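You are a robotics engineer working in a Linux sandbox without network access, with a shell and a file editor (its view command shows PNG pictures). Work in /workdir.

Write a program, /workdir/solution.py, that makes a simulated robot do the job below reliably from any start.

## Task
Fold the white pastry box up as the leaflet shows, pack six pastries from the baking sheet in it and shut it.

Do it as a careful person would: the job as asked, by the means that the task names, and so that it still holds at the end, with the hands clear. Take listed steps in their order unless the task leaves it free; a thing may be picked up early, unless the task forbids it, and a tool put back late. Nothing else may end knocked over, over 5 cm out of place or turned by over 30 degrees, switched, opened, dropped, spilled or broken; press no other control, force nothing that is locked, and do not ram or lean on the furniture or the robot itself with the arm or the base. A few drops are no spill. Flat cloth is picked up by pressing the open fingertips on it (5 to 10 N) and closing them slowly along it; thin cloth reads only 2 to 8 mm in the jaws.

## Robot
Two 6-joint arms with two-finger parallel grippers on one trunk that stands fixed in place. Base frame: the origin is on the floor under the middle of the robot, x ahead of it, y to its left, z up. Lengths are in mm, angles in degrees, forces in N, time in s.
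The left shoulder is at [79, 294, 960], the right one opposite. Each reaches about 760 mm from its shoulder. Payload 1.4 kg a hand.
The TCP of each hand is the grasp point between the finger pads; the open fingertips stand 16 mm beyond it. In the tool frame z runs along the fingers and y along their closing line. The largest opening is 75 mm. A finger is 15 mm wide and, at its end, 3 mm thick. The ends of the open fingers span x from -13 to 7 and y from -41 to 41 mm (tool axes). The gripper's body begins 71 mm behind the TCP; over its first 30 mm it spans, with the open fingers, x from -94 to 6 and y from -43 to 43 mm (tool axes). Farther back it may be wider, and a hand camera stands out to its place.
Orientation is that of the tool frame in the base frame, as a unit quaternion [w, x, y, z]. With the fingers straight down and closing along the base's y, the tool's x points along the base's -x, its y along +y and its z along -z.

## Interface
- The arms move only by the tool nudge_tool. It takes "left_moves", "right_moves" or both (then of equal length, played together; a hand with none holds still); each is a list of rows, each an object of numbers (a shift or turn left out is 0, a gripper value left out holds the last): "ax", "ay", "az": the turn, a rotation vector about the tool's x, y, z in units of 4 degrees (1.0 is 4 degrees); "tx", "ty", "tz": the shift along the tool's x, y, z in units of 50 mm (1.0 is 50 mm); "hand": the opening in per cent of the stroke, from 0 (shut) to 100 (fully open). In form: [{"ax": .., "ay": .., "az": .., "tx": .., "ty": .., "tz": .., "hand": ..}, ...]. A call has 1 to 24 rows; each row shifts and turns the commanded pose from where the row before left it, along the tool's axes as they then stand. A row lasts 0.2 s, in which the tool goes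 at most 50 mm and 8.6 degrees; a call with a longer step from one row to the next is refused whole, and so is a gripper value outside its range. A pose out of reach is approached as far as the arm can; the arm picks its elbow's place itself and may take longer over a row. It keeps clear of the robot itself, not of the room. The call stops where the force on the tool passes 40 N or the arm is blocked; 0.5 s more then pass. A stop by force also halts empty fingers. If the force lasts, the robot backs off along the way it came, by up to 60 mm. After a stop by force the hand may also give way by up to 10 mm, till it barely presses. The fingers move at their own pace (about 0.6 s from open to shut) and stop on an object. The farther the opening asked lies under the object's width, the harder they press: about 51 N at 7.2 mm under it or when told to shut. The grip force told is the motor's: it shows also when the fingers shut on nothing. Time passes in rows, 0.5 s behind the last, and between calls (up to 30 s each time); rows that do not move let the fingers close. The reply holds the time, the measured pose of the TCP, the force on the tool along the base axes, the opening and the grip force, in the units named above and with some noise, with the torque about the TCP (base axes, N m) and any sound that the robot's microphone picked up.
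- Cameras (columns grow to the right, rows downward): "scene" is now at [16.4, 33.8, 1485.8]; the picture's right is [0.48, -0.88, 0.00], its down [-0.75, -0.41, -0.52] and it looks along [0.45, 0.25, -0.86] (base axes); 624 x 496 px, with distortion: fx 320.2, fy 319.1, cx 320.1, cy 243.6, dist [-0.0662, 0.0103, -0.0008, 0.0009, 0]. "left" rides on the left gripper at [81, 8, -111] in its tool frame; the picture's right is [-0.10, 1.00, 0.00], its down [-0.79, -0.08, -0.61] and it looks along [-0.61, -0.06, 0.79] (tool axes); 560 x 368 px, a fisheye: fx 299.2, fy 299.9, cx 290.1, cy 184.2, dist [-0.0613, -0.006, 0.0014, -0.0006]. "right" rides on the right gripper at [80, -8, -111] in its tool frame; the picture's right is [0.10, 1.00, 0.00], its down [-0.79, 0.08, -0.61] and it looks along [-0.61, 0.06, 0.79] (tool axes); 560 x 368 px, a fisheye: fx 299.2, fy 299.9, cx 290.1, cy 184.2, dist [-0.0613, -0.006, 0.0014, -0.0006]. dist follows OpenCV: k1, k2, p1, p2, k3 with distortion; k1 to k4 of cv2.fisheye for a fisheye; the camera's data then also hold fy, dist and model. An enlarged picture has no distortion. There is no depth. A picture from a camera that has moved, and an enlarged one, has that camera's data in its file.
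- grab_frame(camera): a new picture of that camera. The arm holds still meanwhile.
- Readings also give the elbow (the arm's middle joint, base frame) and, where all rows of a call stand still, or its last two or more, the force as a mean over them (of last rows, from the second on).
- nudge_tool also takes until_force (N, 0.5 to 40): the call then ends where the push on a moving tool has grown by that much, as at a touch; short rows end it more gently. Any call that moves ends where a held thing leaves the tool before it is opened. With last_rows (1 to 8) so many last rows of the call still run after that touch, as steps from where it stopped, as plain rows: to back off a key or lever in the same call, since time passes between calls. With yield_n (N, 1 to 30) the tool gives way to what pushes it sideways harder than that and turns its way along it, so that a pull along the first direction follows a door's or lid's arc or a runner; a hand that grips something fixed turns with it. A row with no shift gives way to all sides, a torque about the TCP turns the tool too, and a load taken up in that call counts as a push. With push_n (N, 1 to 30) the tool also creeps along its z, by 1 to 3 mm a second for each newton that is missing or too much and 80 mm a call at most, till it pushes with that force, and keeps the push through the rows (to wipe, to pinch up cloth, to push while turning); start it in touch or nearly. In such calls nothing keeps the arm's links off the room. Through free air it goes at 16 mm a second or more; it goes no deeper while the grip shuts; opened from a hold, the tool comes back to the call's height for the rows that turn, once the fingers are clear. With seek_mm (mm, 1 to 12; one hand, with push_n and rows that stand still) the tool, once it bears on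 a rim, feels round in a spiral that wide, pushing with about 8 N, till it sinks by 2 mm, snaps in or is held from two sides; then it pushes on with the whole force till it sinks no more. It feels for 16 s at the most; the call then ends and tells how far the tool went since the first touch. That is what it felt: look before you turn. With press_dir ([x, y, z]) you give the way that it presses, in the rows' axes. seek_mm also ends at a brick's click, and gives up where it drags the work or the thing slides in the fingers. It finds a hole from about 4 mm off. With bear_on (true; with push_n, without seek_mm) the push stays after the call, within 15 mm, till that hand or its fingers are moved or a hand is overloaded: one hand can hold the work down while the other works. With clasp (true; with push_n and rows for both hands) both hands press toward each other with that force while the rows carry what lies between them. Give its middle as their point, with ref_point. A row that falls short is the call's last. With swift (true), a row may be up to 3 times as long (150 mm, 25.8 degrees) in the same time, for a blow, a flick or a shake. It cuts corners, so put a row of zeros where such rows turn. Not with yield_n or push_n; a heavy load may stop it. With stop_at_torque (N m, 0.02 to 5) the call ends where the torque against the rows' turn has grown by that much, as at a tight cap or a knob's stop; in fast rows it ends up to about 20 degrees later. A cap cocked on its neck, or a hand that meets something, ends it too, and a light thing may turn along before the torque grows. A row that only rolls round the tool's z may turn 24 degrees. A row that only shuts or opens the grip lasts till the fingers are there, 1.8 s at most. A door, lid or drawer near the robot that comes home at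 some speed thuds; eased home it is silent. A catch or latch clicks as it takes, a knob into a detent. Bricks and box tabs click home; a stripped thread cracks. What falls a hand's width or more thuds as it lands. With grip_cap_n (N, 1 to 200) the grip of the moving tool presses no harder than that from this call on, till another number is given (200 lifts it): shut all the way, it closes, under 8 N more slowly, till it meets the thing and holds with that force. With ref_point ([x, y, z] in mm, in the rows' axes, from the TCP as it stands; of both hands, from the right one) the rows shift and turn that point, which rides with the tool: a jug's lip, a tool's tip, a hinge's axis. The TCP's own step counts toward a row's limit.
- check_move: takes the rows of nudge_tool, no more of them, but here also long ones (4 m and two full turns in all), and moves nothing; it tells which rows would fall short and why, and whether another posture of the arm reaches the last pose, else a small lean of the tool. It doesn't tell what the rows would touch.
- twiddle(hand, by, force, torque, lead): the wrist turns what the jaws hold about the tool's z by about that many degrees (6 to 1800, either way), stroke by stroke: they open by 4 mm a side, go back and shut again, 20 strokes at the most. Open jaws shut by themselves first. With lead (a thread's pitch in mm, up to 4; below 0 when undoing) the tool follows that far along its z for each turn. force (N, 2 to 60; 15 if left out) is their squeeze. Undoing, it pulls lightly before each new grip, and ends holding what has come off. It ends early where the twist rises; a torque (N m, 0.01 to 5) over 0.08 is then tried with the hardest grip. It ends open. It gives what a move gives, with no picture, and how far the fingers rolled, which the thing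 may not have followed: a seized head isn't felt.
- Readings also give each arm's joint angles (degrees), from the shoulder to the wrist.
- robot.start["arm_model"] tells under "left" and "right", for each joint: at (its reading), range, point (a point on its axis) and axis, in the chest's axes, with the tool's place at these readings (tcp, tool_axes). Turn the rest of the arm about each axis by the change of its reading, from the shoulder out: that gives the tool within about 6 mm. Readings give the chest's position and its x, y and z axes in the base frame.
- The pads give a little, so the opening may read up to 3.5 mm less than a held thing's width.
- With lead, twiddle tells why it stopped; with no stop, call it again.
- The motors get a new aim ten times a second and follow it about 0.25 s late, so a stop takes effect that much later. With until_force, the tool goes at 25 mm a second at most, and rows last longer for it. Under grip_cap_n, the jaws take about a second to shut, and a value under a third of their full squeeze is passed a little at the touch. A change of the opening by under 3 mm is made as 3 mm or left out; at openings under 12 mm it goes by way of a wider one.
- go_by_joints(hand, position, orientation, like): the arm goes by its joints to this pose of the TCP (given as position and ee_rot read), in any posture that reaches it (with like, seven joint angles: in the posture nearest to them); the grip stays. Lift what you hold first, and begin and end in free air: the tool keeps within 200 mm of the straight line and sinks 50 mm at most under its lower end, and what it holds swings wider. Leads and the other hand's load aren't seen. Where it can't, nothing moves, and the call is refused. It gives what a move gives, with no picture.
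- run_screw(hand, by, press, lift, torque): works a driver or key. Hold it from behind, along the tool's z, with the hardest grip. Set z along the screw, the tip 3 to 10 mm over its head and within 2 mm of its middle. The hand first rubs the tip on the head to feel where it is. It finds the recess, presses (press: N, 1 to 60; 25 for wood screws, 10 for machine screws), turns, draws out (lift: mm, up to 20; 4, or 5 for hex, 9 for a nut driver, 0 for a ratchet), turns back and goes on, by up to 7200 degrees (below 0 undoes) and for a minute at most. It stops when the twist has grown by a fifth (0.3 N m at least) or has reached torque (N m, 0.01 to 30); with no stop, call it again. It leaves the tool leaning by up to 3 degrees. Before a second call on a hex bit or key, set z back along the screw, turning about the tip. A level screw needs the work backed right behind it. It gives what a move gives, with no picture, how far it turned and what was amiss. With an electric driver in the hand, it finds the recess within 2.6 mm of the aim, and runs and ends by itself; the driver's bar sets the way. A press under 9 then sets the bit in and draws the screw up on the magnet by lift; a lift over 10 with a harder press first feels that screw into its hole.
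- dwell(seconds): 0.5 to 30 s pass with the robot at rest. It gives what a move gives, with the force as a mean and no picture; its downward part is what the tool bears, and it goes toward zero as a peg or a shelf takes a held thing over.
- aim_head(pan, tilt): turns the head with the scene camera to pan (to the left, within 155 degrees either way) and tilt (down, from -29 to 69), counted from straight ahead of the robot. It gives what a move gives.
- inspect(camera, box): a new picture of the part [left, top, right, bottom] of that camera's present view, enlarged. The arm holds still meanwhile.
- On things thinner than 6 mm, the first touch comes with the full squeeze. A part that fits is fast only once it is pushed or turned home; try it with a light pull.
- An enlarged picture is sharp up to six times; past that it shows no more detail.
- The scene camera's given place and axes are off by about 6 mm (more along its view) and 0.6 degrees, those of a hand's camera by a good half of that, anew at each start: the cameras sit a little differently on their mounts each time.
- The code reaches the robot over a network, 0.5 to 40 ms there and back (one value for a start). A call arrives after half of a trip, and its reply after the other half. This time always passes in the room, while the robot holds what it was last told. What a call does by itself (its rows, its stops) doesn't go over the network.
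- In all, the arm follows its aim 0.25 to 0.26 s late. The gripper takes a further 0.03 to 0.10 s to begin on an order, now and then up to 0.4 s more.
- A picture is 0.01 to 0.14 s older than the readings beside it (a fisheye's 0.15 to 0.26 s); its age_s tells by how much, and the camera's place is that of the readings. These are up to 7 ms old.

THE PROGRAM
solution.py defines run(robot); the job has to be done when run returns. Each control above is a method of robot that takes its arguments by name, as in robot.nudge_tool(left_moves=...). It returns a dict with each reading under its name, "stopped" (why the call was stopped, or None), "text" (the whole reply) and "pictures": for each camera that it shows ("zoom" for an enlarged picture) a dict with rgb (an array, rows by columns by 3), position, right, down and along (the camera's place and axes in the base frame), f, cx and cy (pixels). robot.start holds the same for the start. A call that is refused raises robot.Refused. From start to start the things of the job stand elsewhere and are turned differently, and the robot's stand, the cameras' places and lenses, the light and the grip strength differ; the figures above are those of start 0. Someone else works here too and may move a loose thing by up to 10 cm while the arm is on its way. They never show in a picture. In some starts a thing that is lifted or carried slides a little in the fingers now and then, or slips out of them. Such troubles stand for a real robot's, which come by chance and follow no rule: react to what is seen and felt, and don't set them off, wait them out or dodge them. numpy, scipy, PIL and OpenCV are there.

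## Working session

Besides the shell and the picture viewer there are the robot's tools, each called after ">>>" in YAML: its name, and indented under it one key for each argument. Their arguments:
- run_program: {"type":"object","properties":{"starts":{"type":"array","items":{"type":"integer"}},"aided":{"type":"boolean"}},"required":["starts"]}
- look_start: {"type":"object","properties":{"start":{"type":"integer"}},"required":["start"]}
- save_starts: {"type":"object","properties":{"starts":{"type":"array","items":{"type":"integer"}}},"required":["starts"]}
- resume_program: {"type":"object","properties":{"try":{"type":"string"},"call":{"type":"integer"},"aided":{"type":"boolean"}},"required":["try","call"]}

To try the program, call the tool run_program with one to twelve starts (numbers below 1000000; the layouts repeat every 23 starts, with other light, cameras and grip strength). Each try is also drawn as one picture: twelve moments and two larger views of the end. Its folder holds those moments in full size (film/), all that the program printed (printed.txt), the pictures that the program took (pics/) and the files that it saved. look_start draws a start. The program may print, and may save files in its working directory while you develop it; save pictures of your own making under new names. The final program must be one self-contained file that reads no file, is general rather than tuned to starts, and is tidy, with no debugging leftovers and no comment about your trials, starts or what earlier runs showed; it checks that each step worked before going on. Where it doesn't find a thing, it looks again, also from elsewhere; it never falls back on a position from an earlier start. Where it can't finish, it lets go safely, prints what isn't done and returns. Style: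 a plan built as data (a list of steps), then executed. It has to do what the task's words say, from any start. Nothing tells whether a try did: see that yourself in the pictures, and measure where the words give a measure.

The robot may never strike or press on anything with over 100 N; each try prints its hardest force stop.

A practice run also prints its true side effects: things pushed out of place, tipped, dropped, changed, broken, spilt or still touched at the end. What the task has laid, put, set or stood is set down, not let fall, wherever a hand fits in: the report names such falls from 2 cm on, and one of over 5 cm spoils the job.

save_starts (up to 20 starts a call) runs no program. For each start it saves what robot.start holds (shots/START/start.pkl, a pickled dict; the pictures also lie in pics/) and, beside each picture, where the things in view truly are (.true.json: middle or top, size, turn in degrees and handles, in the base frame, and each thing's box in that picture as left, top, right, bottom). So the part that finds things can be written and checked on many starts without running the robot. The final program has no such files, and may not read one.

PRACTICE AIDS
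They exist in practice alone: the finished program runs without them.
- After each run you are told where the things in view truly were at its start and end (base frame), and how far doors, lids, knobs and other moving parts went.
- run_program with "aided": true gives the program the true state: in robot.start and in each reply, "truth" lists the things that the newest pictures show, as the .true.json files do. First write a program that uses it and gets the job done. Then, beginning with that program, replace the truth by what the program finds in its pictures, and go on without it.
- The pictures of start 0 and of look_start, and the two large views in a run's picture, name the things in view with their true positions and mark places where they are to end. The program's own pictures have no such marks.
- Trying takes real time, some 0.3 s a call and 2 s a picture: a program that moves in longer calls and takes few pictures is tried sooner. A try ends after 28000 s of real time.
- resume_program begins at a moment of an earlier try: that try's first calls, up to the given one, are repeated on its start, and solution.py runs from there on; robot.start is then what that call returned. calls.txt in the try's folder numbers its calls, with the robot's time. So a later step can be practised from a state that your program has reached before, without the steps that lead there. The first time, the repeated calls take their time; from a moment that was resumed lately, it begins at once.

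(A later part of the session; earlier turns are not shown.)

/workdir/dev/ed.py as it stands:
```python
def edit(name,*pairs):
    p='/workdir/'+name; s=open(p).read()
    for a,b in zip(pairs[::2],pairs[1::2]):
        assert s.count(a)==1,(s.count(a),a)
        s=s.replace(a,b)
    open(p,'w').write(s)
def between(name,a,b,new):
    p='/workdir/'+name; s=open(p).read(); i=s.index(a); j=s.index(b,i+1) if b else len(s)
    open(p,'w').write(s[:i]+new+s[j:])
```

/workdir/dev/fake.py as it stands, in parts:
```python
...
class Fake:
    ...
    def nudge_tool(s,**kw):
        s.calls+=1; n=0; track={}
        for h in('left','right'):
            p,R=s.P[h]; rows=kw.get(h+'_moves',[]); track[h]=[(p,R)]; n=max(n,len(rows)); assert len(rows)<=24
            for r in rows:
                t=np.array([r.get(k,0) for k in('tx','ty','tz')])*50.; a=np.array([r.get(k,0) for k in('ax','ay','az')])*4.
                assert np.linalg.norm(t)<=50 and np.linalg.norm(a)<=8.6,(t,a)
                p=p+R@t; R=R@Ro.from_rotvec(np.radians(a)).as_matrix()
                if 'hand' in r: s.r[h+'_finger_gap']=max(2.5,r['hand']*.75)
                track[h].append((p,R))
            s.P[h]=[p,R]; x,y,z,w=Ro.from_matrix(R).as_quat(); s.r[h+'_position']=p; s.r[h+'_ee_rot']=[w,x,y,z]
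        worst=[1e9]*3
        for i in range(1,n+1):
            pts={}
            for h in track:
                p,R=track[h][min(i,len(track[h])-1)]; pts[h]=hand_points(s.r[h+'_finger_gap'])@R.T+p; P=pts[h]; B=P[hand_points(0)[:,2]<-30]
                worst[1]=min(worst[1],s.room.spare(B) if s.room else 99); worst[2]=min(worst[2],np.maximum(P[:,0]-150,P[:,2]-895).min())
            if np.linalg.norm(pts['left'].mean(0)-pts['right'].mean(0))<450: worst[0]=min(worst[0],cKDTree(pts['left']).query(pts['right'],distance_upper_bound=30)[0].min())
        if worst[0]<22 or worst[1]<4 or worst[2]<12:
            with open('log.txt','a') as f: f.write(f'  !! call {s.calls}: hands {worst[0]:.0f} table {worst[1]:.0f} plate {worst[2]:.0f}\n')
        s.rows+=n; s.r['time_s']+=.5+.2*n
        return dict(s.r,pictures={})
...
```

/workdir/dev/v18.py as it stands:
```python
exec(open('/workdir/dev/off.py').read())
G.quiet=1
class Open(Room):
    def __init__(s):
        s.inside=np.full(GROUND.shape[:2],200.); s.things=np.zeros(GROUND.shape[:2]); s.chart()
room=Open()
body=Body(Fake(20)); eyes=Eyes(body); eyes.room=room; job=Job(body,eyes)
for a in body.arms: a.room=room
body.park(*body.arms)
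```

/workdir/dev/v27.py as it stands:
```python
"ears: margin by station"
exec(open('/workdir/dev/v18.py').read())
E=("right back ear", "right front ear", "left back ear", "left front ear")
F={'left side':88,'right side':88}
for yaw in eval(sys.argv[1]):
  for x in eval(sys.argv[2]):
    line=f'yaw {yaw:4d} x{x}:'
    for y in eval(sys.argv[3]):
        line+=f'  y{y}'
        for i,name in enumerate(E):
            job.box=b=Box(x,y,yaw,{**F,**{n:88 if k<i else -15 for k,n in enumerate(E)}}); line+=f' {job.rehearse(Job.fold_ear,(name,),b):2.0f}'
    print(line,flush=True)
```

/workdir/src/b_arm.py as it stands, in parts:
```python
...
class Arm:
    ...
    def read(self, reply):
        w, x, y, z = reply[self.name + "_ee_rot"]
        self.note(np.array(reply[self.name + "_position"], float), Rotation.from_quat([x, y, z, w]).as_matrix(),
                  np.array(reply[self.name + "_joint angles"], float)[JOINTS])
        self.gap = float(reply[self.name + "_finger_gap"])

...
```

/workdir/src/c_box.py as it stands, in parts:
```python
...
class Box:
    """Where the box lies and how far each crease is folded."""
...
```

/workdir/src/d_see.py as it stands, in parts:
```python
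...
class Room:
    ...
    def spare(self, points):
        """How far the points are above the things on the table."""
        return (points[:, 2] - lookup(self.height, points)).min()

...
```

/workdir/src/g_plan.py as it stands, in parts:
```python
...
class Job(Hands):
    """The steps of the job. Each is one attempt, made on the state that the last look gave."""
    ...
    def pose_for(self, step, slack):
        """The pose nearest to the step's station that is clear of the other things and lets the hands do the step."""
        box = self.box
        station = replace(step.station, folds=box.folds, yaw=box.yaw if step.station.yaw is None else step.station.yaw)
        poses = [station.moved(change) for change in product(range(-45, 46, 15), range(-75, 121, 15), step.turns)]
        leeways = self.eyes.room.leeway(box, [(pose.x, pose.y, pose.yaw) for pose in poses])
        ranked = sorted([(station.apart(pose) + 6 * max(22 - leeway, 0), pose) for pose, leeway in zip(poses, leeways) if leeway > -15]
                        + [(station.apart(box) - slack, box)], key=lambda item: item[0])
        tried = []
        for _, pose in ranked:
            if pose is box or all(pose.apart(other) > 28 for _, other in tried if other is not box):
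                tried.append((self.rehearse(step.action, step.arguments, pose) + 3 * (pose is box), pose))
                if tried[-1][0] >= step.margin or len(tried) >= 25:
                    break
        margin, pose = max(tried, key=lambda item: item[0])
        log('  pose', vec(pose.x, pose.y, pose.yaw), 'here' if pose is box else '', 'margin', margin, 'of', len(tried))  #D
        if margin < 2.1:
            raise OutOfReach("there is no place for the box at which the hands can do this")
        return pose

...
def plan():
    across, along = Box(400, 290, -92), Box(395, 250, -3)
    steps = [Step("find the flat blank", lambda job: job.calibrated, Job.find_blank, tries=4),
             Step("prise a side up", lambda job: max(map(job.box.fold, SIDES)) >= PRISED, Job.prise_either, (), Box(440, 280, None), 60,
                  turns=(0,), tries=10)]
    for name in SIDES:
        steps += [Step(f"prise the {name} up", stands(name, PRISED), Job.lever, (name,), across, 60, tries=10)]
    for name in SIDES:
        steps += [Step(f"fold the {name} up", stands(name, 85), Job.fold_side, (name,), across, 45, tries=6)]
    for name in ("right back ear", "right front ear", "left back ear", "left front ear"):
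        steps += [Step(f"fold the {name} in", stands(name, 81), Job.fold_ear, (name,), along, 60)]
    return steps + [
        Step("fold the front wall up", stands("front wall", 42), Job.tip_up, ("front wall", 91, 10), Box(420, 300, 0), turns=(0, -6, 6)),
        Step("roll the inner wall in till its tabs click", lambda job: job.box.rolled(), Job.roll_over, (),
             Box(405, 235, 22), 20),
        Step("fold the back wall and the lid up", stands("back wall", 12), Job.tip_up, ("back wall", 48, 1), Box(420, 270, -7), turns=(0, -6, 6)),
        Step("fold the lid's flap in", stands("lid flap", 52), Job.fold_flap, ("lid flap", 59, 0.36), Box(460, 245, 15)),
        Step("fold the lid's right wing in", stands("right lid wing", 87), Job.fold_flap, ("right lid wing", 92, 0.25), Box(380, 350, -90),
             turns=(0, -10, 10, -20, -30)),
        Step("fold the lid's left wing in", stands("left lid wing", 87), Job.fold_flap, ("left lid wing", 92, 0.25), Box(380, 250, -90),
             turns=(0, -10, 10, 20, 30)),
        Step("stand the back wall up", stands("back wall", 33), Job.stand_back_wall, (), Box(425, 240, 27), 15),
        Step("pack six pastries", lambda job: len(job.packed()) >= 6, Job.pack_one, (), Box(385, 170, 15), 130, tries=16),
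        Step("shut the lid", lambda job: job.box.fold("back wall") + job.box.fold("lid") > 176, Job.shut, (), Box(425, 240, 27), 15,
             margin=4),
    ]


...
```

```bash
cd /workdir; export OMP_NUM_THREADS=1; (python3 dev/v27.py -17,-13 400,415,430 230,260,290,320 > /tmp/a.txt & python3 dev/v27.py -9,-4 400,415,430 230,260,290,320 > /tmp/b.txt; wait); cat /tmp/a.txt /tmp/b.txt
python3 - <<'EOF'
exec(open('/workdir/dev/ed.py').read())
edit('dev/fake.py',"worst[1]=min(worst[1],s.room.spare(B) if s.room else 99);","""sp=s.room.spare(B) if s.room else 99
                if sp<worst[1] and s.room: where=(h,i,n,p.round(),B[np.argmin([s.room.spare(b[None]) for b in B])].round() if sp<4 else '')
                worst[1]=min(worst[1],sp);""","plate {worst[2]:.0f}\\n'","plate {worst[2]:.0f} {where if worst[1]<4 else 0}\\n'")
EOF
(python3 dev/fake.py 0 &  python3 dev/fake.py 12; wait); grep -h '!!' /tmp/dry0/log.txt /tmp/dry12/log.txt | grep -v 'table 2 ' | cut -c1-170;  grep -h '!!' /tmp/dry0/log.txt | sed -n 3p; python3 -c "
import cv2,numpy as np
cv2.imwrite('/tmp/m.png',cv2.resize(np.hstack([cv2.imread(f'/tmp/dry{s}/room.png') for s in (0,12)]),None,fx=1.7,fy=1.7))"
```

```text
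yaw  -17 x400:  y230 12 -1 12 12  y260  8 -1 12 12  y290  4 -1 12 12  y320 -1 -1 12 12
yaw  -17 x415:  y230 12 -1 12 12  y260  8 -1 12 10  y290  4 -1 12 11  y320 -1 -1 12 12
yaw  -17 x430:  y230 11  6 12 12  y260  8  5 12  8  y290  4  5 12 10  y320 -1 -1 12 12
yaw  -13 x400:  y230 12 -1 12 12  y260 11 -1 12 10  y290  7 -1 12  8  y320 -1 -1 12 10
yaw  -13 x415:  y230 12  4 12 12  y260 11  6 12  5  y290  7  6 12  7  y320  4  4 12  9
yaw  -13 x430:  y230 12  8 12 10  y260 11  8 12  4  y290  7  9 12  6  y320  4 10 12  8
yaw   -9 x400:  y230 12  2 12 12  y260 12  2 12  5  y290 10  2 12  4  y320  6  6 12  5
yaw   -9 x415:  y230 12  7 12 10  y260 12  9 12  4  y290 10  8 12  2  y320  7  7 12  4
yaw   -9 x430:  y230 12 12 12  5  y260 12 12 12  4  y290 10 12 12  2  y320  7 12 12  3
yaw   -4 x400:  y230 12  8 12  9  y260 12  7 12  3  y290 12  9 12  3  y320 10  9 12  3
yaw   -4 x415:  y230 12 10 12  3  y260 12 12 12  3  y290 12 12 12  2  y320 10 12 12  3
yaw   -4 x430:  y230 12 11 12  3  y260 12 12 12  2  y290 12 12 12  2  y320 11 12 12  3
all done
0 pastries 6 DONE 500 calls 1023 s; cpu 43 failed 0 !! 15 carries 11
all done
12 pastries 6 DONE 526 calls 1092 s; cpu 47 failed 0 !! 16 carries 14
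  !! call 208: hands 1000000000 table -5 plate 88 ('left', 20, 20, array([289., 184., 793.]), array([332.,  70., 761.]))
  !! call 334: hands 1000000000 table -141 plate 94 ('left', 13, 13, array([572., 311., 765.]), array([587., 126., 849.]))
  !! call 434: hands 1000000000 table -48 plate 94 ('left', 17, 22, array([512.,  76., 870.]), array([579., 102., 942.]))
  !! call 175: hands 1000000000 table -39 plate 96 ('right', 15, 24, array([ 478., -183.,  898.]), array([ 563., -259.,  951.]))
  !! call 320: hands 1000000000 table -19 plate 94 ('left', 13, 13, array([572., 289., 765.]), array([535., 511., 841.]))
  !! call 436: hands 1000000000 table 4 plate 94 ('right', 12, 24, array([ 494., -239.,  935.]), array([ 563., -261.,  994.]))
  !! call 179: hands 1000000000 table 2 plate 51 ('right', 1, 3, array([436., 111., 753.]), array([420.,  81., 768.]))
```

View /tmp/m.png

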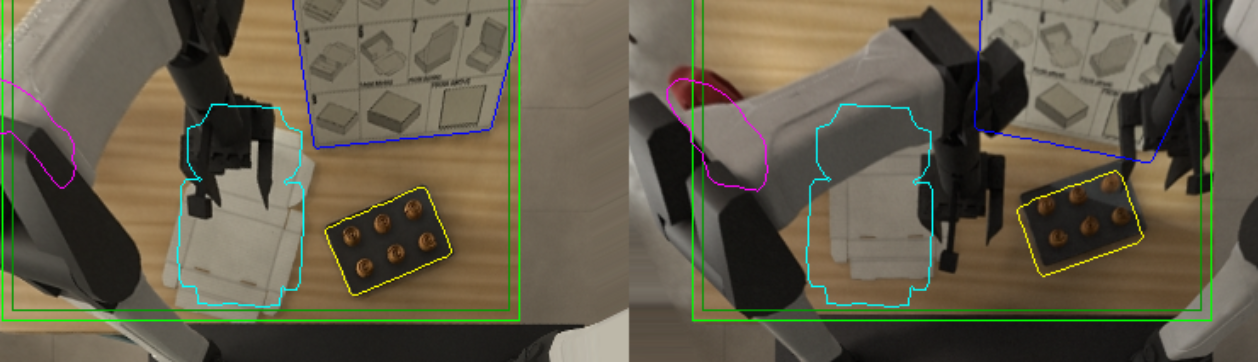

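```bash
cd /workdir; python3 - <<'EOF'
exec(open('/workdir/dev/ed.py').read())
edit('src/g_plan.py','Box(395, 250, -3)','Box(425, 245, -12)','len(tried) >= 25','len(tried) >= 45',
'("right lid wing", 92, 0.25), Box(380, 350, -90)','("right lid wing", 92, 0.25), Box(365, 345, -86)',
'("left lid wing", 92, 0.25), Box(380, 250, -90)','("left lid wing", 92, 0.25), Box(365, 290, -80)',
'"left lid wing", 87), Job.fold_flap, ("left lid wing", 92, 0.25), Box(365, 290, -80),\n             turns=(0, -10, 10, 20, 30))','"left lid wing", 87), Job.fold_flap, ("left lid wing", 92, 0.25), Box(365, 290, -80),\n             90, (0, -10, 10, -20, 20))',
'Box(365, 345, -86),\n             turns=(0, -10, 10, -20, -30))','Box(365, 345, -86),\n             60, (0, -10, 10, -20, -30))')
EOF
dev/mk 'G.help=False; G.most=1000'; export OMP_NUM_THREADS=1; (python3 dev/fake.py 0 &  python3 dev/fake.py 12; wait)
```

```text
built
all done
0 pastries 6 DONE 490 calls 1004 s; cpu 38 failed 0 !! 26 carries 10
all done
12 pastries 6 DONE 508 calls 1060 s; cpu 38 failed 0 !! 5 carries 12
```

>>> run_program:
  starts: [12,20,1,11]
  aided: true

```text
start 12: the program ran to its end; ended at 908 s after 575 calls; force stops 0; side effects: none; picture: runs/063_start12/film.png
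truly, at the start (base frame, mm): white pastry box middle [441.0, 244.0, 741.0], turned -89.0 degrees; pastry middle [465.0, -193.0, 753.0], turned 143.0 degrees; white pastry box inside top [442.0, 244.0, 743.0], turned -89.0 degrees; pastry middle [365.0, -145.0, 753.0], turned 174.0 degrees; pastry middle [491.0, -267.0, 753.0], turned -117.0 degrees; pastry middle [417.0, -293.0, 753.0], turned 150.0 degrees; pastry middle [439.0, -120.0, 753.0], turned -44.0 degrees; pastry middle [391.0, -219.0, 753.0], turned -95.0 degrees; baking sheet middle [428.0, -206.0, 744.0], turned -71.0 degrees; white pastry box right front ear middle [343.0, 119.0, 741.0], turned to -0.0 degrees (shut 90.0, open 0.0); white pastry box right side middle [443.0, 121.0, 741.0], turned to 0.0 degrees (shut 90.0, open 0.0); white pastry box inner wall middle [293.0, 241.0, 741.0], turned to 0.0 degrees (shut 90.0, open 0.0); white pastry box wall top middle [318.0, 242.0, 741.0], turned to -0.0 degrees (shut 90.0, open 0.0); white pastry box front wall middle [342.0, 242.0, 741.0], turned to -0.0 degrees (shut 90.0, open 0.0); white pastry box right back ear middle [540.0, 123.0, 741.0], turned to 0.0 degrees (shut 90.0, open 0.0); leaflet middle [705.0, -185.0, 873.0], turned -101.0 degrees
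truly, at the end (base frame, mm): white pastry box middle [410.0, 259.0, 742.0], turned 20.0 degrees; pastry middle [465.0, -193.0, 753.0], turned 143.0 degrees; white pastry box inside top [409.0, 261.0, 743.0], turned 20.0 degrees; pastry middle [365.0, -145.0, 753.0], turned 174.0 degrees; pastry middle [491.0, -267.0, 753.0], turned -117.0 degrees; pastry middle [417.0, -293.0, 753.0], turned 150.0 degrees; pastry middle [439.0, -120.0, 753.0], turned -44.0 degrees; pastry middle [391.0, -219.0, 753.0], turned -95.0 degrees; white pastry box lid flap middle [312.0, 521.0, 742.0], turned to 0.1 degrees (shut 90.0, open 0.0); white pastry box lid middle [343.0, 438.0, 742.0], turned to -0.0 degrees (shut 90.0, open 0.0); white pastry box left lid wing middle [236.0, 401.0, 742.0], turned to 0.2 degrees (shut 90.0, open 0.0); white pastry box right lid wing middle [448.0, 480.0, 742.0], turned to 0.4 degrees (shut 90.0, open 0.0); white pastry box back wall middle [375.0, 351.0, 742.0], turned to 0.0 degrees (shut 90.0, open 0.0); white pastry box left back ear middle [311.0, 300.0, 764.0], turned to 89.9 degrees (shut 90.0, open 0.0); white pastry box right back ear middle [457.0, 355.0, 764.0], turned to 89.9 degrees (shut 90.0, open 0.0); white pastry box left side middle [314.0, 223.0, 763.0], turned to 87.5 degrees (shut 90.0, open 0.0)
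truly, parts that move: white pastry box right front ear turns from 90 (shut) to 0 (open) degrees: -0 at the start, -41.2 to 151.1 on the way, 89.2 at the end; white pastry box right side turns from 90 (shut) to 0 (open) degrees: 0 at the start, 0 to 151.4 on the way, 88.5 at the end; white pastry box inner wall turns from 90 (shut) to 0 (open) degrees: 0 at the start, -6.5 to 110.4 on the way, 26.9 at the end; white pastry box wall top turns from 90 (shut) to 0 (open) degrees: -0 at the start, -0 to 98.3 on the way, 46.8 at the end; white pastry box front wall turns from 90 (shut) to 0 (open) degrees: -0 at the start, -2.9 to 90.8 on the way, 26.8 at the end; white pastry box right back ear turns from 90 (shut) to 0 (open) degrees: 0 at the start, -41.8 to 151.8 on the way, 89.9 at the end; white pastry box left front ear turns from 90 (shut) to 0 (open) degrees: -0 at the start, -40.5 to 150.4 on the way, 89.6 at the end; white pastry box left side turns from 90 (shut) to 0 (open) degrees: 0 at the start, 0 to 151.2 on the way, 87.5 at the end
Not done: roll the inner wall in till its tabs click

start 20: the program ran to its end; ended at 1376 s after 819 calls; force stops 1, the hardest at 40 N; side effects: none; picture: runs/063_start20/film.png
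truly, at the start (base frame, mm): white pastry box middle [400.0, 192.0, 741.0], turned -70.0 degrees; pastry middle [473.0, -276.0, 753.0], turned -50.0 degrees; white pastry box inside top [402.0, 192.0, 743.0], turned -70.0 degrees; pastry middle [435.0, -173.0, 753.0], turned -81.0 degrees; pastry middle [539.0, -135.0, 753.0], turned -74.0 degrees; pastry middle [468.0, -102.0, 753.0], turned 19.0 degrees; pastry middle [402.0, -243.0, 753.0], turned 92.0 degrees; pastry middle [506.0, -205.0, 753.0], turned 41.0 degrees; white pastry box inner wall middle [261.0, 142.0, 741.0], turned to -0.0 degrees (shut 90.0, open 0.0); white pastry box wall top middle [284.0, 150.0, 741.0], turned to -0.0 degrees (shut 90.0, open 0.0); white pastry box front wall middle [307.0, 159.0, 741.0], turned to -0.0 degrees (shut 90.0, open 0.0); white pastry box right front ear middle [347.0, 42.0, 741.0], turned to 0.0 degrees (shut 90.0, open 0.0); white pastry box right side middle [441.0, 76.0, 741.0], turned to 0.0 degrees (shut 90.0, open 0.0); white pastry box left front ear middle [264.0, 274.0, 741.0], turned to -0.0 degrees (shut 90.0, open 0.0); white pastry box left side middle [359.0, 308.0, 741.0], turned to 0.0 degrees (shut 90.0, open 0.0); white pastry box back wall middle [493.0, 225.0, 741.0], turned to -0.0 degrees (shut 90.0, open 0.0)
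truly, at the end (base frame, mm): white pastry box middle [320.0, 226.0, 741.0], turned -3.0 degrees; pastry middle [380.0, 256.0, 752.0], turned 96.0 degrees; white pastry box inside top [320.0, 227.0, 743.0], turned -3.0 degrees; pastry middle [319.0, 259.0, 752.0], turned -46.0 degrees; pastry middle [260.0, 264.0, 752.0], turned -4.0 degrees; pastry middle [377.0, 202.0, 752.0], turned 103.0 degrees; pastry middle [319.0, 199.0, 752.0], turned 82.0 degrees; pastry middle [264.0, 270.0, 771.0], turned 39.0 degrees; white pastry box lid flap middle [333.0, 449.0, 872.0], turned to 54.7 degrees (shut 90.0, open 0.0); white pastry box left lid wing middle [233.0, 391.0, 826.0], turned to 91.4 degrees (shut 90.0, open 0.0); white pastry box lid middle [330.0, 393.0, 811.0], turned to -0.8 degrees (shut 90.0, open 0.0); white pastry box right lid wing middle [425.0, 380.0, 826.0], turned to 93.6 degrees (shut 90.0, open 0.0); white pastry box back wall middle [325.0, 319.0, 755.0], turned to 38.0 degrees (shut 90.0, open 0.0); white pastry box left back ear middle [246.0, 304.0, 764.0], turned to 89.4 degrees (shut 90.0, open 0.0); white pastry box right back ear middle [401.0, 294.0, 763.0], turned to 90.0 degrees (shut 90.0, open 0.0); white pastry box left side middle [218.0, 232.0, 763.0], turned to 88.5 degrees (shut 90.0, open 0.0)
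truly, parts that move: white pastry box inner wall turns from 90 (shut) to 0 (open) degrees: -0 at the start, -0 to 109 on the way, 99.3 at the end; white pastry box wall top turns from 90 (shut) to 0 (open) degrees: -0 at the start, -0.1 to 98.6 on the way, 79.6 at the end; white pastry box front wall turns from 90 (shut) to 0 (open) degrees: -0 at the start, -1.7 to 90.9 on the way, 89.4 at the end; white pastry box right front ear turns from 90 (shut) to 0 (open) degrees: 0 at the start, -30.7 to 150.4 on the way, 89.5 at the end; white pastry box right side turns from 90 (shut) to 0 (open) degrees: 0 at the start, 0 to 148.9 on the way, 88.6 at the end; white pastry box left front ear turns from 90 (shut) to 0 (open) degrees: -0 at the start, -32.1 to 151 on the way, 89.5 at the end; white pastry box left side turns from 90 (shut) to 0 (open) degrees: 0 at the start, 0 to 149.1 on the way, 88.5 at the end; white pastry box back wall turns from 90 (shut) to 0 (open) degrees: -0 at the start, -1 to 47.6 on the way, 38 at the end
prise the right side up: a move was stopped in row 7 (left hand): the held thing left the tool; the commanded pose is now the measured one
pack six pastries: the box has been moved
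pack six pastries: no further pastry is to be seen
pack six pastries: no further pastry is to be seen
pack six pastries: no further pastry is to be seen
pack six pastries: no further pastry is to be seen
pack six pastries: no further pastry is to be seen
pack six pastries: no further pastry is to be seen
pack six pastries: no further pastry is to be seen
pack six pastries: no further pastry is to be seen
pack six pastries: no further pastry is to be seen
Not done: pack six pastries

start 1: the program crashed; ended at 73 s after 41 calls; force stops 0; side effects: none; picture: runs/063_start1/film.png
truly, at the start (base frame, mm): white pastry box middle [489.0, 294.0, 741.0], turned -13.0 degrees; pastry middle [357.0, -210.0, 753.0], turned 128.0 degrees; white pastry box inside top [490.0, 296.0, 743.0], turned -13.0 degrees; pastry middle [360.0, -132.0, 753.0], turned -116.0 degrees; pastry middle [441.0, -57.0, 753.0], turned -66.0 degrees; pastry middle [363.0, -54.0, 753.0], turned 152.0 degrees; pastry middle [438.0, -135.0, 753.0], turned 122.0 degrees; pastry middle [435.0, -213.0, 753.0], turned -139.0 degrees; white pastry box left front ear middle [347.0, 224.0, 741.0], turned to -0.0 degrees (shut 90.0, open 0.0); white pastry box inner wall middle [456.0, 150.0, 741.0], turned to 0.0 degrees (shut 90.0, open 0.0); white pastry box wall top middle [462.0, 174.0, 741.0], turned to -0.0 degrees (shut 90.0, open 0.0); white pastry box front wall middle [467.0, 198.0, 741.0], turned to -0.0 degrees (shut 90.0, open 0.0); white pastry box left side middle [369.0, 322.0, 741.0], turned to 0.0 degrees (shut 90.0, open 0.0); baking sheet middle [399.0, -134.0, 744.0], turned -92.0 degrees; white pastry box right front ear middle [587.0, 169.0, 741.0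], turned to -0.0 degrees (shut 90.0, open 0.0); white pastry box left back ear middle [391.0, 417.0, 741.0], turned to 0.0 degrees (shut 90.0, open 0.0)
truly, at the end (base frame, mm): white pastry box middle [489.0, 294.0, 741.0], turned -13.0 degrees; pastry middle [357.0, -210.0, 753.0], turned 128.0 degrees; white pastry box inside top [490.0, 296.0, 743.0], turned -13.0 degrees; pastry middle [360.0, -132.0, 753.0], turned -116.0 degrees; pastry middle [441.0, -57.0, 753.0], turned -66.0 degrees; pastry middle [363.0, -54.0, 753.0], turned 152.0 degrees; pastry middle [438.0, -135.0, 753.0], turned 122.0 degrees; pastry middle [435.0, -213.0, 753.0], turned -139.0 degrees; white pastry box left lid wing middle [422.0, 509.0, 741.0], turned to 0.0 degrees (shut 90.0, open 0.0); white pastry box left back ear middle [391.0, 417.0, 741.0], turned to 0.0 degrees (shut 90.0, open 0.0); white pastry box left side middle [369.0, 322.0, 741.0], turned to 0.0 degrees (shut 90.0, open 0.0); white pastry box lid middle [532.0, 480.0, 741.0], turned to 0.0 degrees (shut 90.0, open 0.0); white pastry box back wall middle [511.0, 390.0, 741.0], turned to -0.0 degrees (shut 90.0, open 0.0); white pastry box lid flap middle [552.0, 567.0, 741.0], turned to 0.0 degrees (shut 90.0, open 0.0); white pastry box left front ear middle [347.0, 224.0, 741.0], turned to -0.0 degrees (shut 90.0, open 0.0); white pastry box right lid wing middle [643.0, 458.0, 741.0], turned to 0.0 degrees (shut 90.0, open 0.0)
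truly, parts that move: white pastry box left front ear turns from 90 (shut) to 0 (open) degrees: -0 at the start, -0 to -0 on the way, -0 at the end; white pastry box inner wall turns from 90 (shut) to 0 (open) degrees: 0 at the start, 0 to 0 on the way, 0 at the end; white pastry box wall top turns from 90 (shut) to 0 (open) degrees: -0 at the start, -0 to -0 on the way, -0 at the end; white pastry box front wall turns from 90 (shut) to 0 (open) degrees: -0 at the start, -0 to -0 on the way, -0 at the end; white pastry box left side turns from 90 (shut) to 0 (open) degrees: 0 at the start, 0 to 0 on the way, 0 at the end; white pastry box right front ear turns from 90 (shut) to 0 (open) degrees: -0 at the start, -0 to -0 on the way, -0 at the end; white pastry box left back ear turns from 90 (shut) to 0 (open) degrees: 0 at the start, 0 to 0 on the way, 0 at the end; white pastry box left lid wing turns from 90 (shut) to 0 (open) degrees: 0 at the start, 0 to 0 on the way, 0 at the end
find the flat blank: the right hand did not see the blank where it lay
Traceback (most recent call last):
  File "solution.py", line 2121, in carry_out
    job.attempt(step)
    ~~~~~~~~~~~^^^^^^
  File "solution.py", line 2065, in attempt
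    step.action(self, *step.arguments)
    ~~~~~~~~~~~^^^^^^^^^^^^^^^^^^^^^^^
  File "solution.py", line 1972, in find_blank
    self.box = self.seen = self.eyes.calibrate(self.eyes.survey())
                           ~~~~~~~~~~~~~~~~~~~^^^^^^^^^^^^^^^^^^^^
  File "solution.py", line 2210, in <lambda>
    old=getattr(cls,name); setattr(cls,"raw_"+name,old); setattr(cls,name,lambda s,*a,**k:f(old,s,*a,**k))
                                                                                          ~^^^^^^^^^^^^^^
  File "solution.py", line 2221, in _
    b=old(s,box)
  File "solution.py", line 1261, in calibrate
    raise Failed(f"the {arm.name} hand did not see the blank where it lay")
<run_path>.Failed: the right hand did not see the blank where it lay

During handling of the above exception, another exception occurred:

Traceback (most recent call last):
  File "solution.py", line 2272, in run
    if not carry_out(job,step): log('NOT DONE',step.text); print('Not done:',step.text); break
           ~~~~~~~~~^^^^^^^^^^
  File "solution.py", line 2125, in carry_out
    job.let_go()
    ~~~~~~~~~~^^
  File "solution.py", line 1433, in let_go
    if arm.here().clearance(self.box.cloud()) < 60 or arm.pose()[0][2] < HOVER:
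                            ^^^^^^^^^^^^^^
AttributeError: 'NoneType' object has no attribute 'cloud'

start 11: the program ran to its end; ended at 956 s after 592 calls; force stops 0; side effects: none; picture: runs/063_start11/film.png
truly, at the start (base frame, mm): white pastry box middle [518.0, 181.0, 741.0], turned 147.0 degrees; pastry middle [442.0, -256.0, 753.0], turned 3.0 degrees; white pastry box inside top [517.0, 179.0, 743.0], turned 147.0 degrees; pastry middle [553.0, -390.0, 753.0], turned -163.0 degrees; pastry middle [411.0, -327.0, 753.0], turned -139.0 degrees; pastry middle [514.0, -287.0, 753.0], turned -170.0 degrees; pastry middle [482.0, -359.0, 753.0], turned -48.0 degrees; pastry middle [585.0, -319.0, 753.0], turned -70.0 degrees; white pastry box right lid wing middle [317.0, 80.0, 741.0], turned to 0.0 degrees (shut 90.0, open 0.0); white pastry box lid flap middle [365.0, -54.0, 741.0], turned to 0.0 degrees (shut 90.0, open 0.0); white pastry box lid middle [414.0, 20.0, 741.0], turned to 0.0 degrees (shut 90.0, open 0.0); white pastry box right back ear middle [361.0, 166.0, 741.0], turned to 0.0 degrees (shut 90.0, open 0.0); white pastry box back wall middle [464.0, 98.0, 741.0], turned to -0.0 degrees (shut 90.0, open 0.0); white pastry box left lid wing middle [507.0, -44.0, 741.0], turned to 0.0 degrees (shut 90.0, open 0.0); white pastry box right side middle [414.0, 248.0, 741.0], turned to 0.0 degrees (shut 90.0, open 0.0); white pastry box left back ear middle [568.0, 32.0, 741.0], turned to 0.0 degrees (shut 90.0, open 0.0)
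truly, at the end (base frame, mm): white pastry box middle [411.0, 228.0, 742.0], turned 18.0 degrees; pastry middle [442.0, -256.0, 753.0], turned 3.0 degrees; white pastry box inside top [411.0, 229.0, 743.0], turned 18.0 degrees; pastry middle [553.0, -390.0, 753.0], turned -163.0 degrees; pastry middle [411.0, -327.0, 753.0], turned -139.0 degrees; pastry middle [514.0, -287.0, 753.0], turned -170.0 degrees; pastry middle [482.0, -359.0, 753.0], turned -48.0 degrees; pastry middle [585.0, -319.0, 753.0], turned -70.0 degrees; white pastry box lid flap middle [324.0, 493.0, 742.0], turned to 0.2 degrees (shut 90.0, open 0.0); white pastry box lid middle [352.0, 409.0, 741.0], turned to -0.0 degrees (shut 90.0, open 0.0); white pastry box left lid wing middle [243.0, 376.0, 742.0], turned to 0.0 degrees (shut 90.0, open 0.0); white pastry box right lid wing middle [458.0, 447.0, 742.0], turned to 0.4 degrees (shut 90.0, open 0.0); white pastry box back wall middle [381.0, 321.0, 742.0], turned to -0.0 degrees (shut 90.0, open 0.0); white pastry box left back ear middle [315.0, 274.0, 763.0], turned to 86.7 degrees (shut 90.0, open 0.0); white pastry box right back ear middle [462.0, 322.0, 763.0], turned to 87.8 degrees (shut 90.0, open 0.0); baking sheet middle [498.0, -323.0, 744.0], turned -24.0 degrees
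truly, parts that move: white pastry box right lid wing turns from 90 (shut) to 0 (open) degrees: 0 at the start, 0 to 0.4 on the way, 0.4 at the end; white pastry box lid flap turns from 90 (shut) to 0 (open) degrees: 0 at the start, 0 to 0.2 on the way, 0.2 at the end; white pastry box lid turns from 90 (shut) to 0 (open) degrees: 0 at the start, -0.2 to 0.3 on the way, -0 at the end; white pastry box right back ear turns from 90 (shut) to 0 (open) degrees: 0 at the start, -40.4 to 148 on the way, 87.8 at the end; white pastry box back wall turns from 90 (shut) to 0 (open) degrees: -0 at the start, -1 to 0.4 on the way, -0 at the end; white pastry box left lid wing turns from 90 (shut) to 0 (open) degrees: 0 at the start, 0 to 0.1 on the way, 0 at the end; white pastry box right side turns from 90 (shut) to 0 (open) degrees: 0 at the start, 0 to 151 on the way, 89.8 at the end; white pastry box left back ear turns from 90 (shut) to 0 (open) degrees: 0 at the start, -33.9 to 146.1 on the way, 86.7 at the end
Not done: roll the inner wall in till its tabs click
```

```bash
cd /workdir; W=135 dev/lg 063_12 11 11 | head -75
```

```text
== 11 roll the inner wall in till its tabs click (call 305)
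 pose [405. 235. 22.] margin 12.0 of 1
 take ('right side', 43.1, -1, 0, 0=14.0), 89)
 pinch 2.4 [-1.3 0.6 -1.2] [ 0.1 -0.3 0.1]
[319 606s] q374/385 [402.5 235.3 21.8] rs=89 | err [ 1. -0.1 0. ] 
 pose [402.5 235.3 21.8] here margin 15.0 of 1
 roll (-30, -25, 1)
 hold (20, -70, -90, (0, 35)) [-3.9 0.5 -0.2] F [ 0.1 -0.2 -18. ]
 near [ 0.7 -1.1 1.5] [ 2.2 -4.2 1.8]
 gain 1.0 miss [2.4 6.3 1.4] F [-0.3 0.6 1.1] gap 62.2 62 fw=81 wt=3 iw=2
 gain 0.8 miss [2.2 0.8 0.3] F [ 0. 2.7 -0.4] gap 62.2 62 fw=91 wt=8 iw=6
 gain 0.8 miss [ 2.3 -1.7 2.5] F [ 1. 4.5 -2.8] gap 62.2 62 fw=91 wt=16 iw=12
 gain 0.9 miss [2.2 2. 1. ] F [-0.1 2.9 -4. ] gap 62.2 62 fw=91 wt=41 iw=12
 gain 0.9 miss [ 3.1 3.3 -2.1] F [-1.3 -0. -4.5] gap 62.6 62 fw=91 wt=68 iw=12
 gain 0.7 miss [ 3. 0.4 -6.2] F [-1.8 -1.6 -4.6] gap 62.6 62 fw=90 wt=97 iw=12
 gain 0.6 miss [ 0.8 4.2 -0.1] F [-0.3 -0.5 -6.1] gap 47.6 42.3 fw=90 wt=98 iw=16
 gain 0.6 miss [1.9 3.1 2.3] F [ 0.4 0.3 -6.6] gap 29.6 28.7 fw=90 wt=98 iw=31
 persist stopped in row 3 (right hand): the held thing left the tool; the commanded pose is now the measured one
 gain 0.6 miss [1.6 1.6 1.7] F [-0.3 -0.3 -3.6] gap 21.1 21.3 fw=90 wt=98 iw=52
 gain 0.6 miss [-0.4 7.9 4.1] F [ 0.4 -1.1 -1.6] gap 18.4 9.7 fw=90 wt=98 iw=57
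 squeezed 16.7 fw=89 wt=96 iw=62
 persist stopped in row 8 (right hand): the arm was blocked; the commanded pose is now the measured one
 persist stopped in row 8 (right hand): the arm was blocked; the commanded pose is now the measured one
 persist stopped in row 8 (right hand): the arm was blocked; the commanded pose is now the measured one
 pressed 25 17.0 [0. 0. 0.] fw=88 wt=95 iw=64
 persist stopped in row 8 (right hand): the arm was blocked; the commanded pose is now the measured one
 persist stopped in row 8 (right hand): the arm was blocked; the commanded pose is now the measured one
 persist stopped in row 8 (right hand): the arm was blocked; the commanded pose is now the measured one
 pressed 14 17.3 [0. 0. 0.] fw=88 wt=95 iw=64
 persist stopped in row 8 (right hand): the arm was blocked; the commanded pose is now the measured one
 persist stopped in row 8 (right hand): the arm was blocked; the commanded pose is now the measured one
 persist stopped in row 8 (right hand): the arm was blocked; the commanded pose is now the measured one
 pressed 10 17.3 [0. 0. 0.] fw=88 wt=95 iw=64
 reset right False [-0. -0.6 0.1 -0.5 0.1 0.2]
 reset left False [-0. -0.1 -0.5 0.2 0. -0. ]
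[374 676s] q330/368 [388.8 234. 17.1] fw=51 wt=45 iw=57 | err [1.4 0.1 0.3] 
 pose [405. 235. 22.] margin 12.0 of 1
 take ('left side', 43.1, 1, 0, 0=14.0), 89)
 pinch 2.4 [-1.1 2.1 -2.6] [-0.5 -0.6 2.6]
[387 698s] q369/392 [405.9 232.2 21.5] ls=88 | err [ 0.4 -0.3 -0.2] 
 pose [405.9 232.2 21.5] here margin 15.0 of 1
 roll (-30, -25, 1)
 hold (20, -70, -90, (0, 35)) [-0.9 0.2 -0. ] F [ 0.3 -0.2 -18. ]
 near [0.5 0. 1.1] [ 1.2 -3.8 -0.9]
 gain 1.0 miss [ 0.8 -7.5 -2.6] F [-0. 1. -1.6] gap 62.9 62 fw=73 wt=68 iw=38
 gain 1.1 miss [ 0.9 -12.8 -2.7] F [ 0.8 1.8 -4.6] gap 62.9 62 fw=78 wt=76 iw=42
 gain 1.1 miss [ 2.3 -12.9 -2.6] F [ 0.4 1.2 -6.3] gap 62.9 62 fw=79 wt=76 iw=45
 gain 1.2 miss [ 3. -12.1 -3. ] F [ 0.4 0.8 -7.3] gap 63.2 62 fw=79 wt=75 iw=47
 gain 1.2 miss [ 4.1 -10.4 2.1] F [ 0.9 -1.5 -9.3] gap 63.2 62 fw=81 wt=68 iw=60
 gain 1.2 miss [ 1.5 -4.6 -2.7] F [ -0.3 0.7 -11.1] gap 62.9 62 fw=88 wt=89 iw=61
 gain 1.1 miss [ -2.9 -7. -10.8] F [ -1.2 0.7 -10.9] gap 44.2 24.6 fw=88 wt=96 iw=63
 gain 1.1 miss [ -7. 0.3 -14.1] F [-1.2 -1. -8.9] gap 25.2 23.2 fw=88 wt=96 iw=62
 gain 1.1 miss [ -8.1 2.1 -15. ] F [-0.5 -1.9 -3.5] gap 23.8 21.3 fw=88 wt=96 iw=62
 gain 1.1 miss [ -8.4 4. -12. ] F [ 0.6 -1.7 0.2] gap 21.1 9.7 fw=89 wt=86 iw=77
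 squeezed 8.5 fw=90 wt=70 iw=110
 pressed 25 8.5 [-0.4 2.5 -0.5] fw=90 wt=70 iw=110
 pressed 14 8.5 [-0.4 2.5 -0.5] fw=90 wt=70 iw=110
 pressed 10 8.5 [-0.4 2.5 -0.5] fw=90 wt=70 iw=110
[433 748s] q375/392 [406.7 230. 21.7] fw=51 wt=49 iw=70 | err [ 0.5 0.4 -0.4] 
 pose [406.7 230. 21.7] here margin 15.0 of 1
 roll (-30, -25, 1)
 hold (20, -70, -90, (0, 35)) [-2.7 0.4 -0.3] F [ 0.2 -0.2 -17.8]
 near [ 1.5 -0.7 0.7] [ 1.6 -1.6 -0.9]
 gain 1.0 miss [ 1.7 -9.9 2.2] F [ 1.2 2.3 -3.1] gap 62.9 62 fw=55 wt=59 iw=64
 gain 1.3 miss [ 2.4 -18.2 7.9] F [ 3.4 3.4 -8.8] gap 63.2 62 fw=55 wt=58 iw=64
 gain 1.6 miss [ 4.7 -20.5 9.3] F [ 2.7 2. -11.8] gap 63.2 62 fw=56 wt=58 iw=64
 gain 1.7 miss [ 4.6 -20.7 9.2] F [ 3.4 1.1 -14.8] gap 63.2 62 fw=56 wt=58 iw=64
 gain 1.8 miss [ 3.9 -17.3 14.8] F [ 4.7 -1.5 -16.9] gap 61.5 62 fw=56 wt=58 iw=64
 persist stopped in row 5 (right hand): the arm was blocked (hand on something outside); the commanded pose is now the measured one
 persist stopped in row 9 (right hand): the arm was blocked (hand on something outside); the commanded pose is now the measured one
 persist stopped in row 9 (right hand): the arm was blocked (hand on something outside); the commanded pose is now the measured one
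 gain 1.8 miss [0. 0. 0.] F [0. 0. 0.] gap 60.9 62 fw=57 wt=55 iw=68
 gain 0.9 miss [ 4.6 -2.2 23.1] F [ 5.1 5.3 -17.8] gap 33.3 18.8 fw=62 wt=33 iw=90
 gain 0.9 miss [ 4.4 0.2 23.2] F [ 5. 4.6 -16.7] gap 32.0 17.5 fw=66 wt=26 iw=98
 gain 0.9 miss [ 3.4 -1.1 22.6] F [ 5.4 3.6 -12.5] gap 31.3 17.8 fw=68 wt=20 iw=103
```

```bash
cd /workdir; W=135 dev/lg 063_11 11 11 | head -26; echo; W=135 dev/lg 063_20 11 11 | head -30; echo; W=135 dev/lg 063_1 0 0 | head -20
```

```text
== 11 roll the inner wall in till its tabs click (call 319)
 pose [405. 235. 22.] margin 12.0 of 1
 take ('right side', 43.1, -1, 0, 0=14.0), 89)
 pinch 2.3 [-3. 0.2 -3.3] [-0.4 -0.6 0.7]
[333 648s] q322/336 [401.8 236.9 21.5] rs=88 | err [ 0.2 -1.6 0.4] 
 pose [401.8 236.9 21.5] here margin 15.0 of 1
 roll (-30, -25, 1)
 hold (20, -70, -90, (0, 35)) [-2.5 -1.1 0.5] F [ -0.1 -0.1 -17.5]
 near [1.7 0.3 1.8] [-0.5 -5.2 0. ]
 gain 1.0 miss [0.2 3.8 1.5] F [-0.5 0.8 0.7] gap 61.6 62 fw=79 wt=2 iw=2
 gain 0.8 miss [0.2 1.5 1.3] F [ 0.1 2.6 -0.9] gap 61.4 62 fw=91 wt=7 iw=6
 gain 0.8 miss [ 0.4 -0.9 3.6] F [ 1.2 4.2 -3.8] gap 61.4 62 fw=91 wt=15 iw=12
 gain 1.0 miss [0.9 3.7 0.5] F [-0.6 2.2 -4.1] gap 61.6 62 fw=91 wt=43 iw=13
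 gain 0.9 miss [ 2.2 4.3 -1.3] F [-1.7 -0.5 -4.5] gap 61.9 62 fw=91 wt=67 iw=12
 gain 0.7 miss [ 1.6 0.7 -6.9] F [-2.7 -2.5 -4.1] gap 61.9 62 fw=89 wt=98 iw=13
 gain 0.6 miss [0.7 3.2 2.2] F [-0.3 -0.5 -7.2] gap 42.9 42.3 fw=89 wt=98 iw=17
 gain 0.6 miss [0.8 3.5 5.5] F [ 0.2 -0.1 -7.6] gap 29.1 28.7 fw=89 wt=98 iw=29
 persist stopped in row 3 (right hand): the held thing left the tool; the commanded pose is now the measured one
 gain 0.6 miss [0.8 3. 4.8] F [ 0.6 0.4 -4.8] gap 20.8 21.3 fw=89 wt=98 iw=51
 gain 0.6 miss [0.2 7.3 7.3] F [ 1.4 -0.6 -2.7] gap 16.9 9.7 fw=89 wt=97 iw=60
 squeezed 15.6 fw=89 wt=93 iw=66
 persist stopped in row 8 (right hand): the arm was blocked; the commanded pose is now the measured one
 persist stopped in row 8 (right hand): the arm was blocked; the commanded pose is now the measured one
 persist stopped in row 8 (right hand): the arm was blocked; the commanded pose is now the measured one
 pressed 25 15.9 [0. 0. 0.] fw=88 wt=92 iw=68
 persist stopped in row 8 (right hand): the arm was blocked; the commanded pose is now the measured one

== 11 roll the inner wall in till its tabs click (call 331)
 pose [405. 235. 22.] margin 12.0 of 1
 take ('right side', 43.1, -1, 0, 0=14.0), 89)
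 pinch 2.3 [-1.8 0.7 -5.5] [-0.3 -0.5 1.6]
[344 648s] q348/359 [403.7 235.4 22.3] rs=88 | err [ 0.7 -0.1 -0. ] 
 pose [403.7 235.4 22.3] here margin 15.0 of 1
 roll (-30, -25, 1)
 hold (20, -70, -90, (0, 35)) [-2.7 -1. -2.2] F [ -0.7 1. -16.7]
 near [0.4 0.2 1.3] [ 3.2 -4.7 0.8]
 gain 1.0 miss [2.8 4.1 3.1] F [-0.2 1.1 0.4] gap 61.9 62 fw=80 wt=3 iw=2
 gain 0.9 miss [3.4 0.8 2.1] F [ 0.4 3.3 -1.2] gap 61.8 62 fw=91 wt=8 iw=6
 gain 0.9 miss [ 3.2 -1. 3.5] F [ 0.4 4.4 -3.7] gap 61.8 62 fw=91 wt=20 iw=12
 gain 1.0 miss [3.1 3.3 0.7] F [-1. 2.2 -4.4] gap 61.9 62 fw=91 wt=48 iw=12
 gain 0.9 miss [ 4. 2.5 -4.1] F [-2.2 -0.7 -4.3] gap 62.3 62 fw=91 wt=79 iw=11
 gain 0.7 miss [ 3.4 0.5 -4.8] F [-2.1 -1.8 -4.7] gap 62.3 62 fw=91 wt=98 iw=14
 gain 0.6 miss [3.5 2.6 4. ] F [ 0.3 0.2 -7.5] gap 43.3 42.3 fw=91 wt=99 iw=17
 gain 0.6 miss [3.5 4.1 5.9] F [ 0.3 0.3 -7.2] gap 29.4 28.7 fw=91 wt=98 iw=31
 persist stopped in row 3 (right hand): the held thing left the tool; the commanded pose is now the measured one
 gain 0.6 miss [3.5 3.1 4.9] F [-0.3 0.1 -4.1] gap 21.1 21.3 fw=90 wt=98 iw=52
 gain 0.6 miss [3.8 7.1 7.3] F [-0. -1.3 -1.8] gap 18.2 9.7 fw=90 wt=98 iw=57
 squeezed 16.7 fw=89 wt=97 iw=61
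 persist stopped in row 8 (right hand): the arm was blocked; the commanded pose is now the measured one
 persist stopped in row 8 (right hand): the arm was blocked; the commanded pose is now the measured one
 persist stopped in row 8 (right hand): the arm was blocked; the commanded pose is now the measured one
 pressed 25 16.9 [0. 0. 0.] fw=88 wt=95 iw=63
 persist stopped in row 8 (right hand): the arm was blocked; the commanded pose is now the measured one
 persist stopped in row 8 (right hand): the arm was blocked; the commanded pose is now the measured one
 persist stopped in row 8 (right hand): the arm was blocked; the commanded pose is now the measured one
 pressed 14 17.3 [0. 0. 0.] fw=88 wt=95 iw=63
 persist stopped in row 8 (right hand): the arm was blocked; the commanded pose is now the measured one

== 0 find the flat blank (call 0)
 left 192 200 [-5.7 16.8 -4.9]
 left 158 164 [5.1 9. 3.8]
 left 190 203 [9.2 3.6 6.9]
 left 169 187 [11.2 -3.9 -1.6]
 left 204 234 [ 3.2 10. -13.5]
 left 139 169 [-8.4 19.2 3.1]
 left 113 136 [-16. 13.3 -9.3]
 left 102 112 [-16.1 6.8 -5.5]
 right 96 164 [-12.5 5. -0.7]
 right 136 177 [-11.4 3.7 -0.4]
 right 150 281 [-8.5 4.6 0.1]
 right 104 193 [-9.7 2.3 0.2]
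 right 55 158 [-8. 2.7 -6. ]
 right 111 191 [-9.3 3.5 -1.1]
 right 193 279 [-10.7 4. -2.7]
 right 106 259 [-13.5 3.5 -1.9]
FAILED find the flat blank the right hand did not see the blank where it lay
Traceback (most recent call last):
 File "solution.py", line 2121, in carry_out
```

```bash
cd /workdir; W=150 dev/lg 063_20 16 17 | head -62; W=150 dev/lg 063_20 1 3 | grep -B3 -A3 FAILED
```

```text
== 16 stand the back wall up (call 565)
 pose [425. 240. 27.] margin 12.0 of 1
 take ('left side', 43.1, -1, 42, 0=14.0), 89)
 pinch 2.3 [-0.4 1.9 -1.8] [ 0. -0.4 1. ]
[578 1016s] q361/385 [407.5 267.9 -5.1] ls=89 | err [ 0.6 -0.6 -0.1] 
 pose [425. 240. 27.] margin 12.0 of 1
 take ('right side', 43.1, -1, 0, 0=14.0), 89)
 pinch 2.3 [-3.2 0.2 -3.6] [-0.5 -0.3 1.2]
[592 1039s] q319/360 [424.2 238.3 26.5] rs=88 | err [ 0.7 -0.1 -0. ] 
 pose [424.2 238.3 26.5] here margin 15.0 of 1
 raised [28. 3. 28.] [-0.4 -0.5 0.5] bw?=15 l=4 lf=64
 raised [44. 7. 28.] [1.1 0.9 1.1] bw?=15 l=8 lf=66
 raised [60. 10. 28.] [0.1 2.3 0.6] bw?=15 l=12 lf=69
 raised [76. 11. 28.] [-0.3 2.8 -0.2] bw?=15 l=12 lf=70
 raised [88. 14. 32.] [-1.2 1.1 -0.5] bw?=15 l=12 lf=71
[616 1083s] q335/383 [425.1 238.7 25.8] bw=44 l=1 lf=58 | err [ 0.6 -0.5 -0.2] 
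== 17 pack six pastries (call 616)
 pose [425.1 238.7 25.8] here margin 14.0 of 1
 pastry left 24 0 65 6.6 [ 468.9 -106.4 753.5] [58. 36. 12.3]
 hand sees [ 2.6 -0.2] ('true', array([-2. , -3.1, -0.5]))
 at [ 471.4 -106.5 753.5] [-1.2 1.6 4.5] [ 1.1 -1.3 -4.3]
 grip 36.7 3.5
ASTRAY left False [-0. 0.9 -3. 1.6 0.2 0.3]
 set 36.7 [-2.4 0.8 -0.7] [-0.2 -0.1 0.5]
[634 1120s] q345/383 [425. 238.7 25.8] | err [ 0.6 -0.6 -0.2] 
 pose [425. 238.7 25.8] here margin 7.5 of 1
 pastry left 40 0 20 4.5 [ 538.8 -141.1 753.5] [ 0. 36. 12.3]
 hand sees [ 3.4 -2. ] ('true', array([-1.5, -2.7, -0.5]))
 at [ 542.1 -143.1 753.5] [-2.7 0.9 2.6] [ 2.3 -0.7 -3.4]
 grip 37.2 3.3
ASTRAY left False [-0.1 1.5 -3.7 1.8 0.2 0.1]
 set 37.2 [-2.8 -0.2 -2. ] [ 0.9 0.5 -2.2]
[654 1148s] q358/384 [423.2 242.7 25.5] bw=41 l=-3 | err [ 0.4 -0.5 -0.3] 
 pose [423.2 242.7 25.5] here margin 8.2 of 1
 pastry left 32 0 65 4.5 [ 435.1 -177.8 753.5] [-58. 36. 12.3]
 hand sees [ 5.4 -2.2] ('true', array([-2.5, -2.1, -0.5]))
 at [ 440.5 -180. 753.5] [-2.6 -0.1 3. ] [ 2.5 0. -3.2]
 grip 36.1 3.6
ASTRAY left False [-0.3 1.1 -2.9 1.3 -0.1 -0.1]
 set 36.1 [-3. 0.7 -1. ] [-0.4 -0.2 0.8]
[673 1181s] q346/384 [423.3 242.6 25.6] | err [ 0.4 -0.6 -0.2] 
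 pose [355. 170. 15.] margin 8.7 of 3
 take ('left side', 43.1, 1, 0, 0=14.0), 89)
 pinch 2.3 [-4.2 4.1 -2.4] [-0.4 -0.8 2.6]
[686 1201s] q273/312 [354.5 170.3 15.3] ls=89 | err [ 0.5 -0.2 -0.2] 
 pose [354.5 170.3 15.3] here margin 11.6 of 1
 pastry right 32 0 40 8.0 [ 504. -209.7 753.5] [ 58. -24. 12.3]
 hand sees [-7.3 -6.1] ('true', array([-1. , -3.5, -0.5]))
 at [ 496.7 -215.9 753.5] [ 1.6 -0.4 0.8] [-1.3 0.1 -0.8]
 grip 37.0 3.0
 set 37.0 [-0.4 -1.1 0. ] [ 0.1 -0.3 0.3]
[705 1230s] q275/312 [354.5 170.3 15.3] | err [ 0.6 -0.2 -0.2] 
 pose [354.5 170.3 15.3] here margin 15.0 of 1
 pastry right 24 0 -40 8.0 [ 398.7 -246.1 753.5] [ -0. -24. 12.3]
 hand sees [-6.4 -5.2] ('true', array([-0.3, -3.1, -0.5]))
 at [ 392.3 -251.3 753.5] [-2.9 -1.3 -1. ] [2.2 1.1 0.6]
 grip 37.6 2.4
 set 37.6 [0. 0.6 4.1] [ 0. 0.1 -0.8]
[725 1260s] q274/312 [354.5 170.2 15.3] | err [ 0.6 -0.3 -0.2] 
 pose [354.5 170.2 15.3] here margin 13.4 of 1
 pastry right 15 0 40 8.0 [ 471.7 -281.5 753.5] [-58. -24. 12.3]
 hand sees [-7. -5.8] ('true', array([-3. , -2.1, -0.5]))
[124 187s] q235/246 [403.3 276.6 -90.9] rs=11 | err [-0. -0. 0.1] 
 pose [403.3 276.6 -90.9] here margin 15.0 of 1
 lever ((25.0), -1) 11.4 gap 67.5 exp 68.0 [ 0.2 1.5 -2.3]
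FAILED prise the right side up a move was stopped in row 7 (left hand): the held thing left the tool; the commanded pose is now the measured one
 reset left False [-0.3 0.2 -0.1 0.2 -0.6 -0.2]
[137 206s] q235/240 [406.4 287.5 -92.3] rs=32 | err [-0.1 0.2 -0.2] 
```

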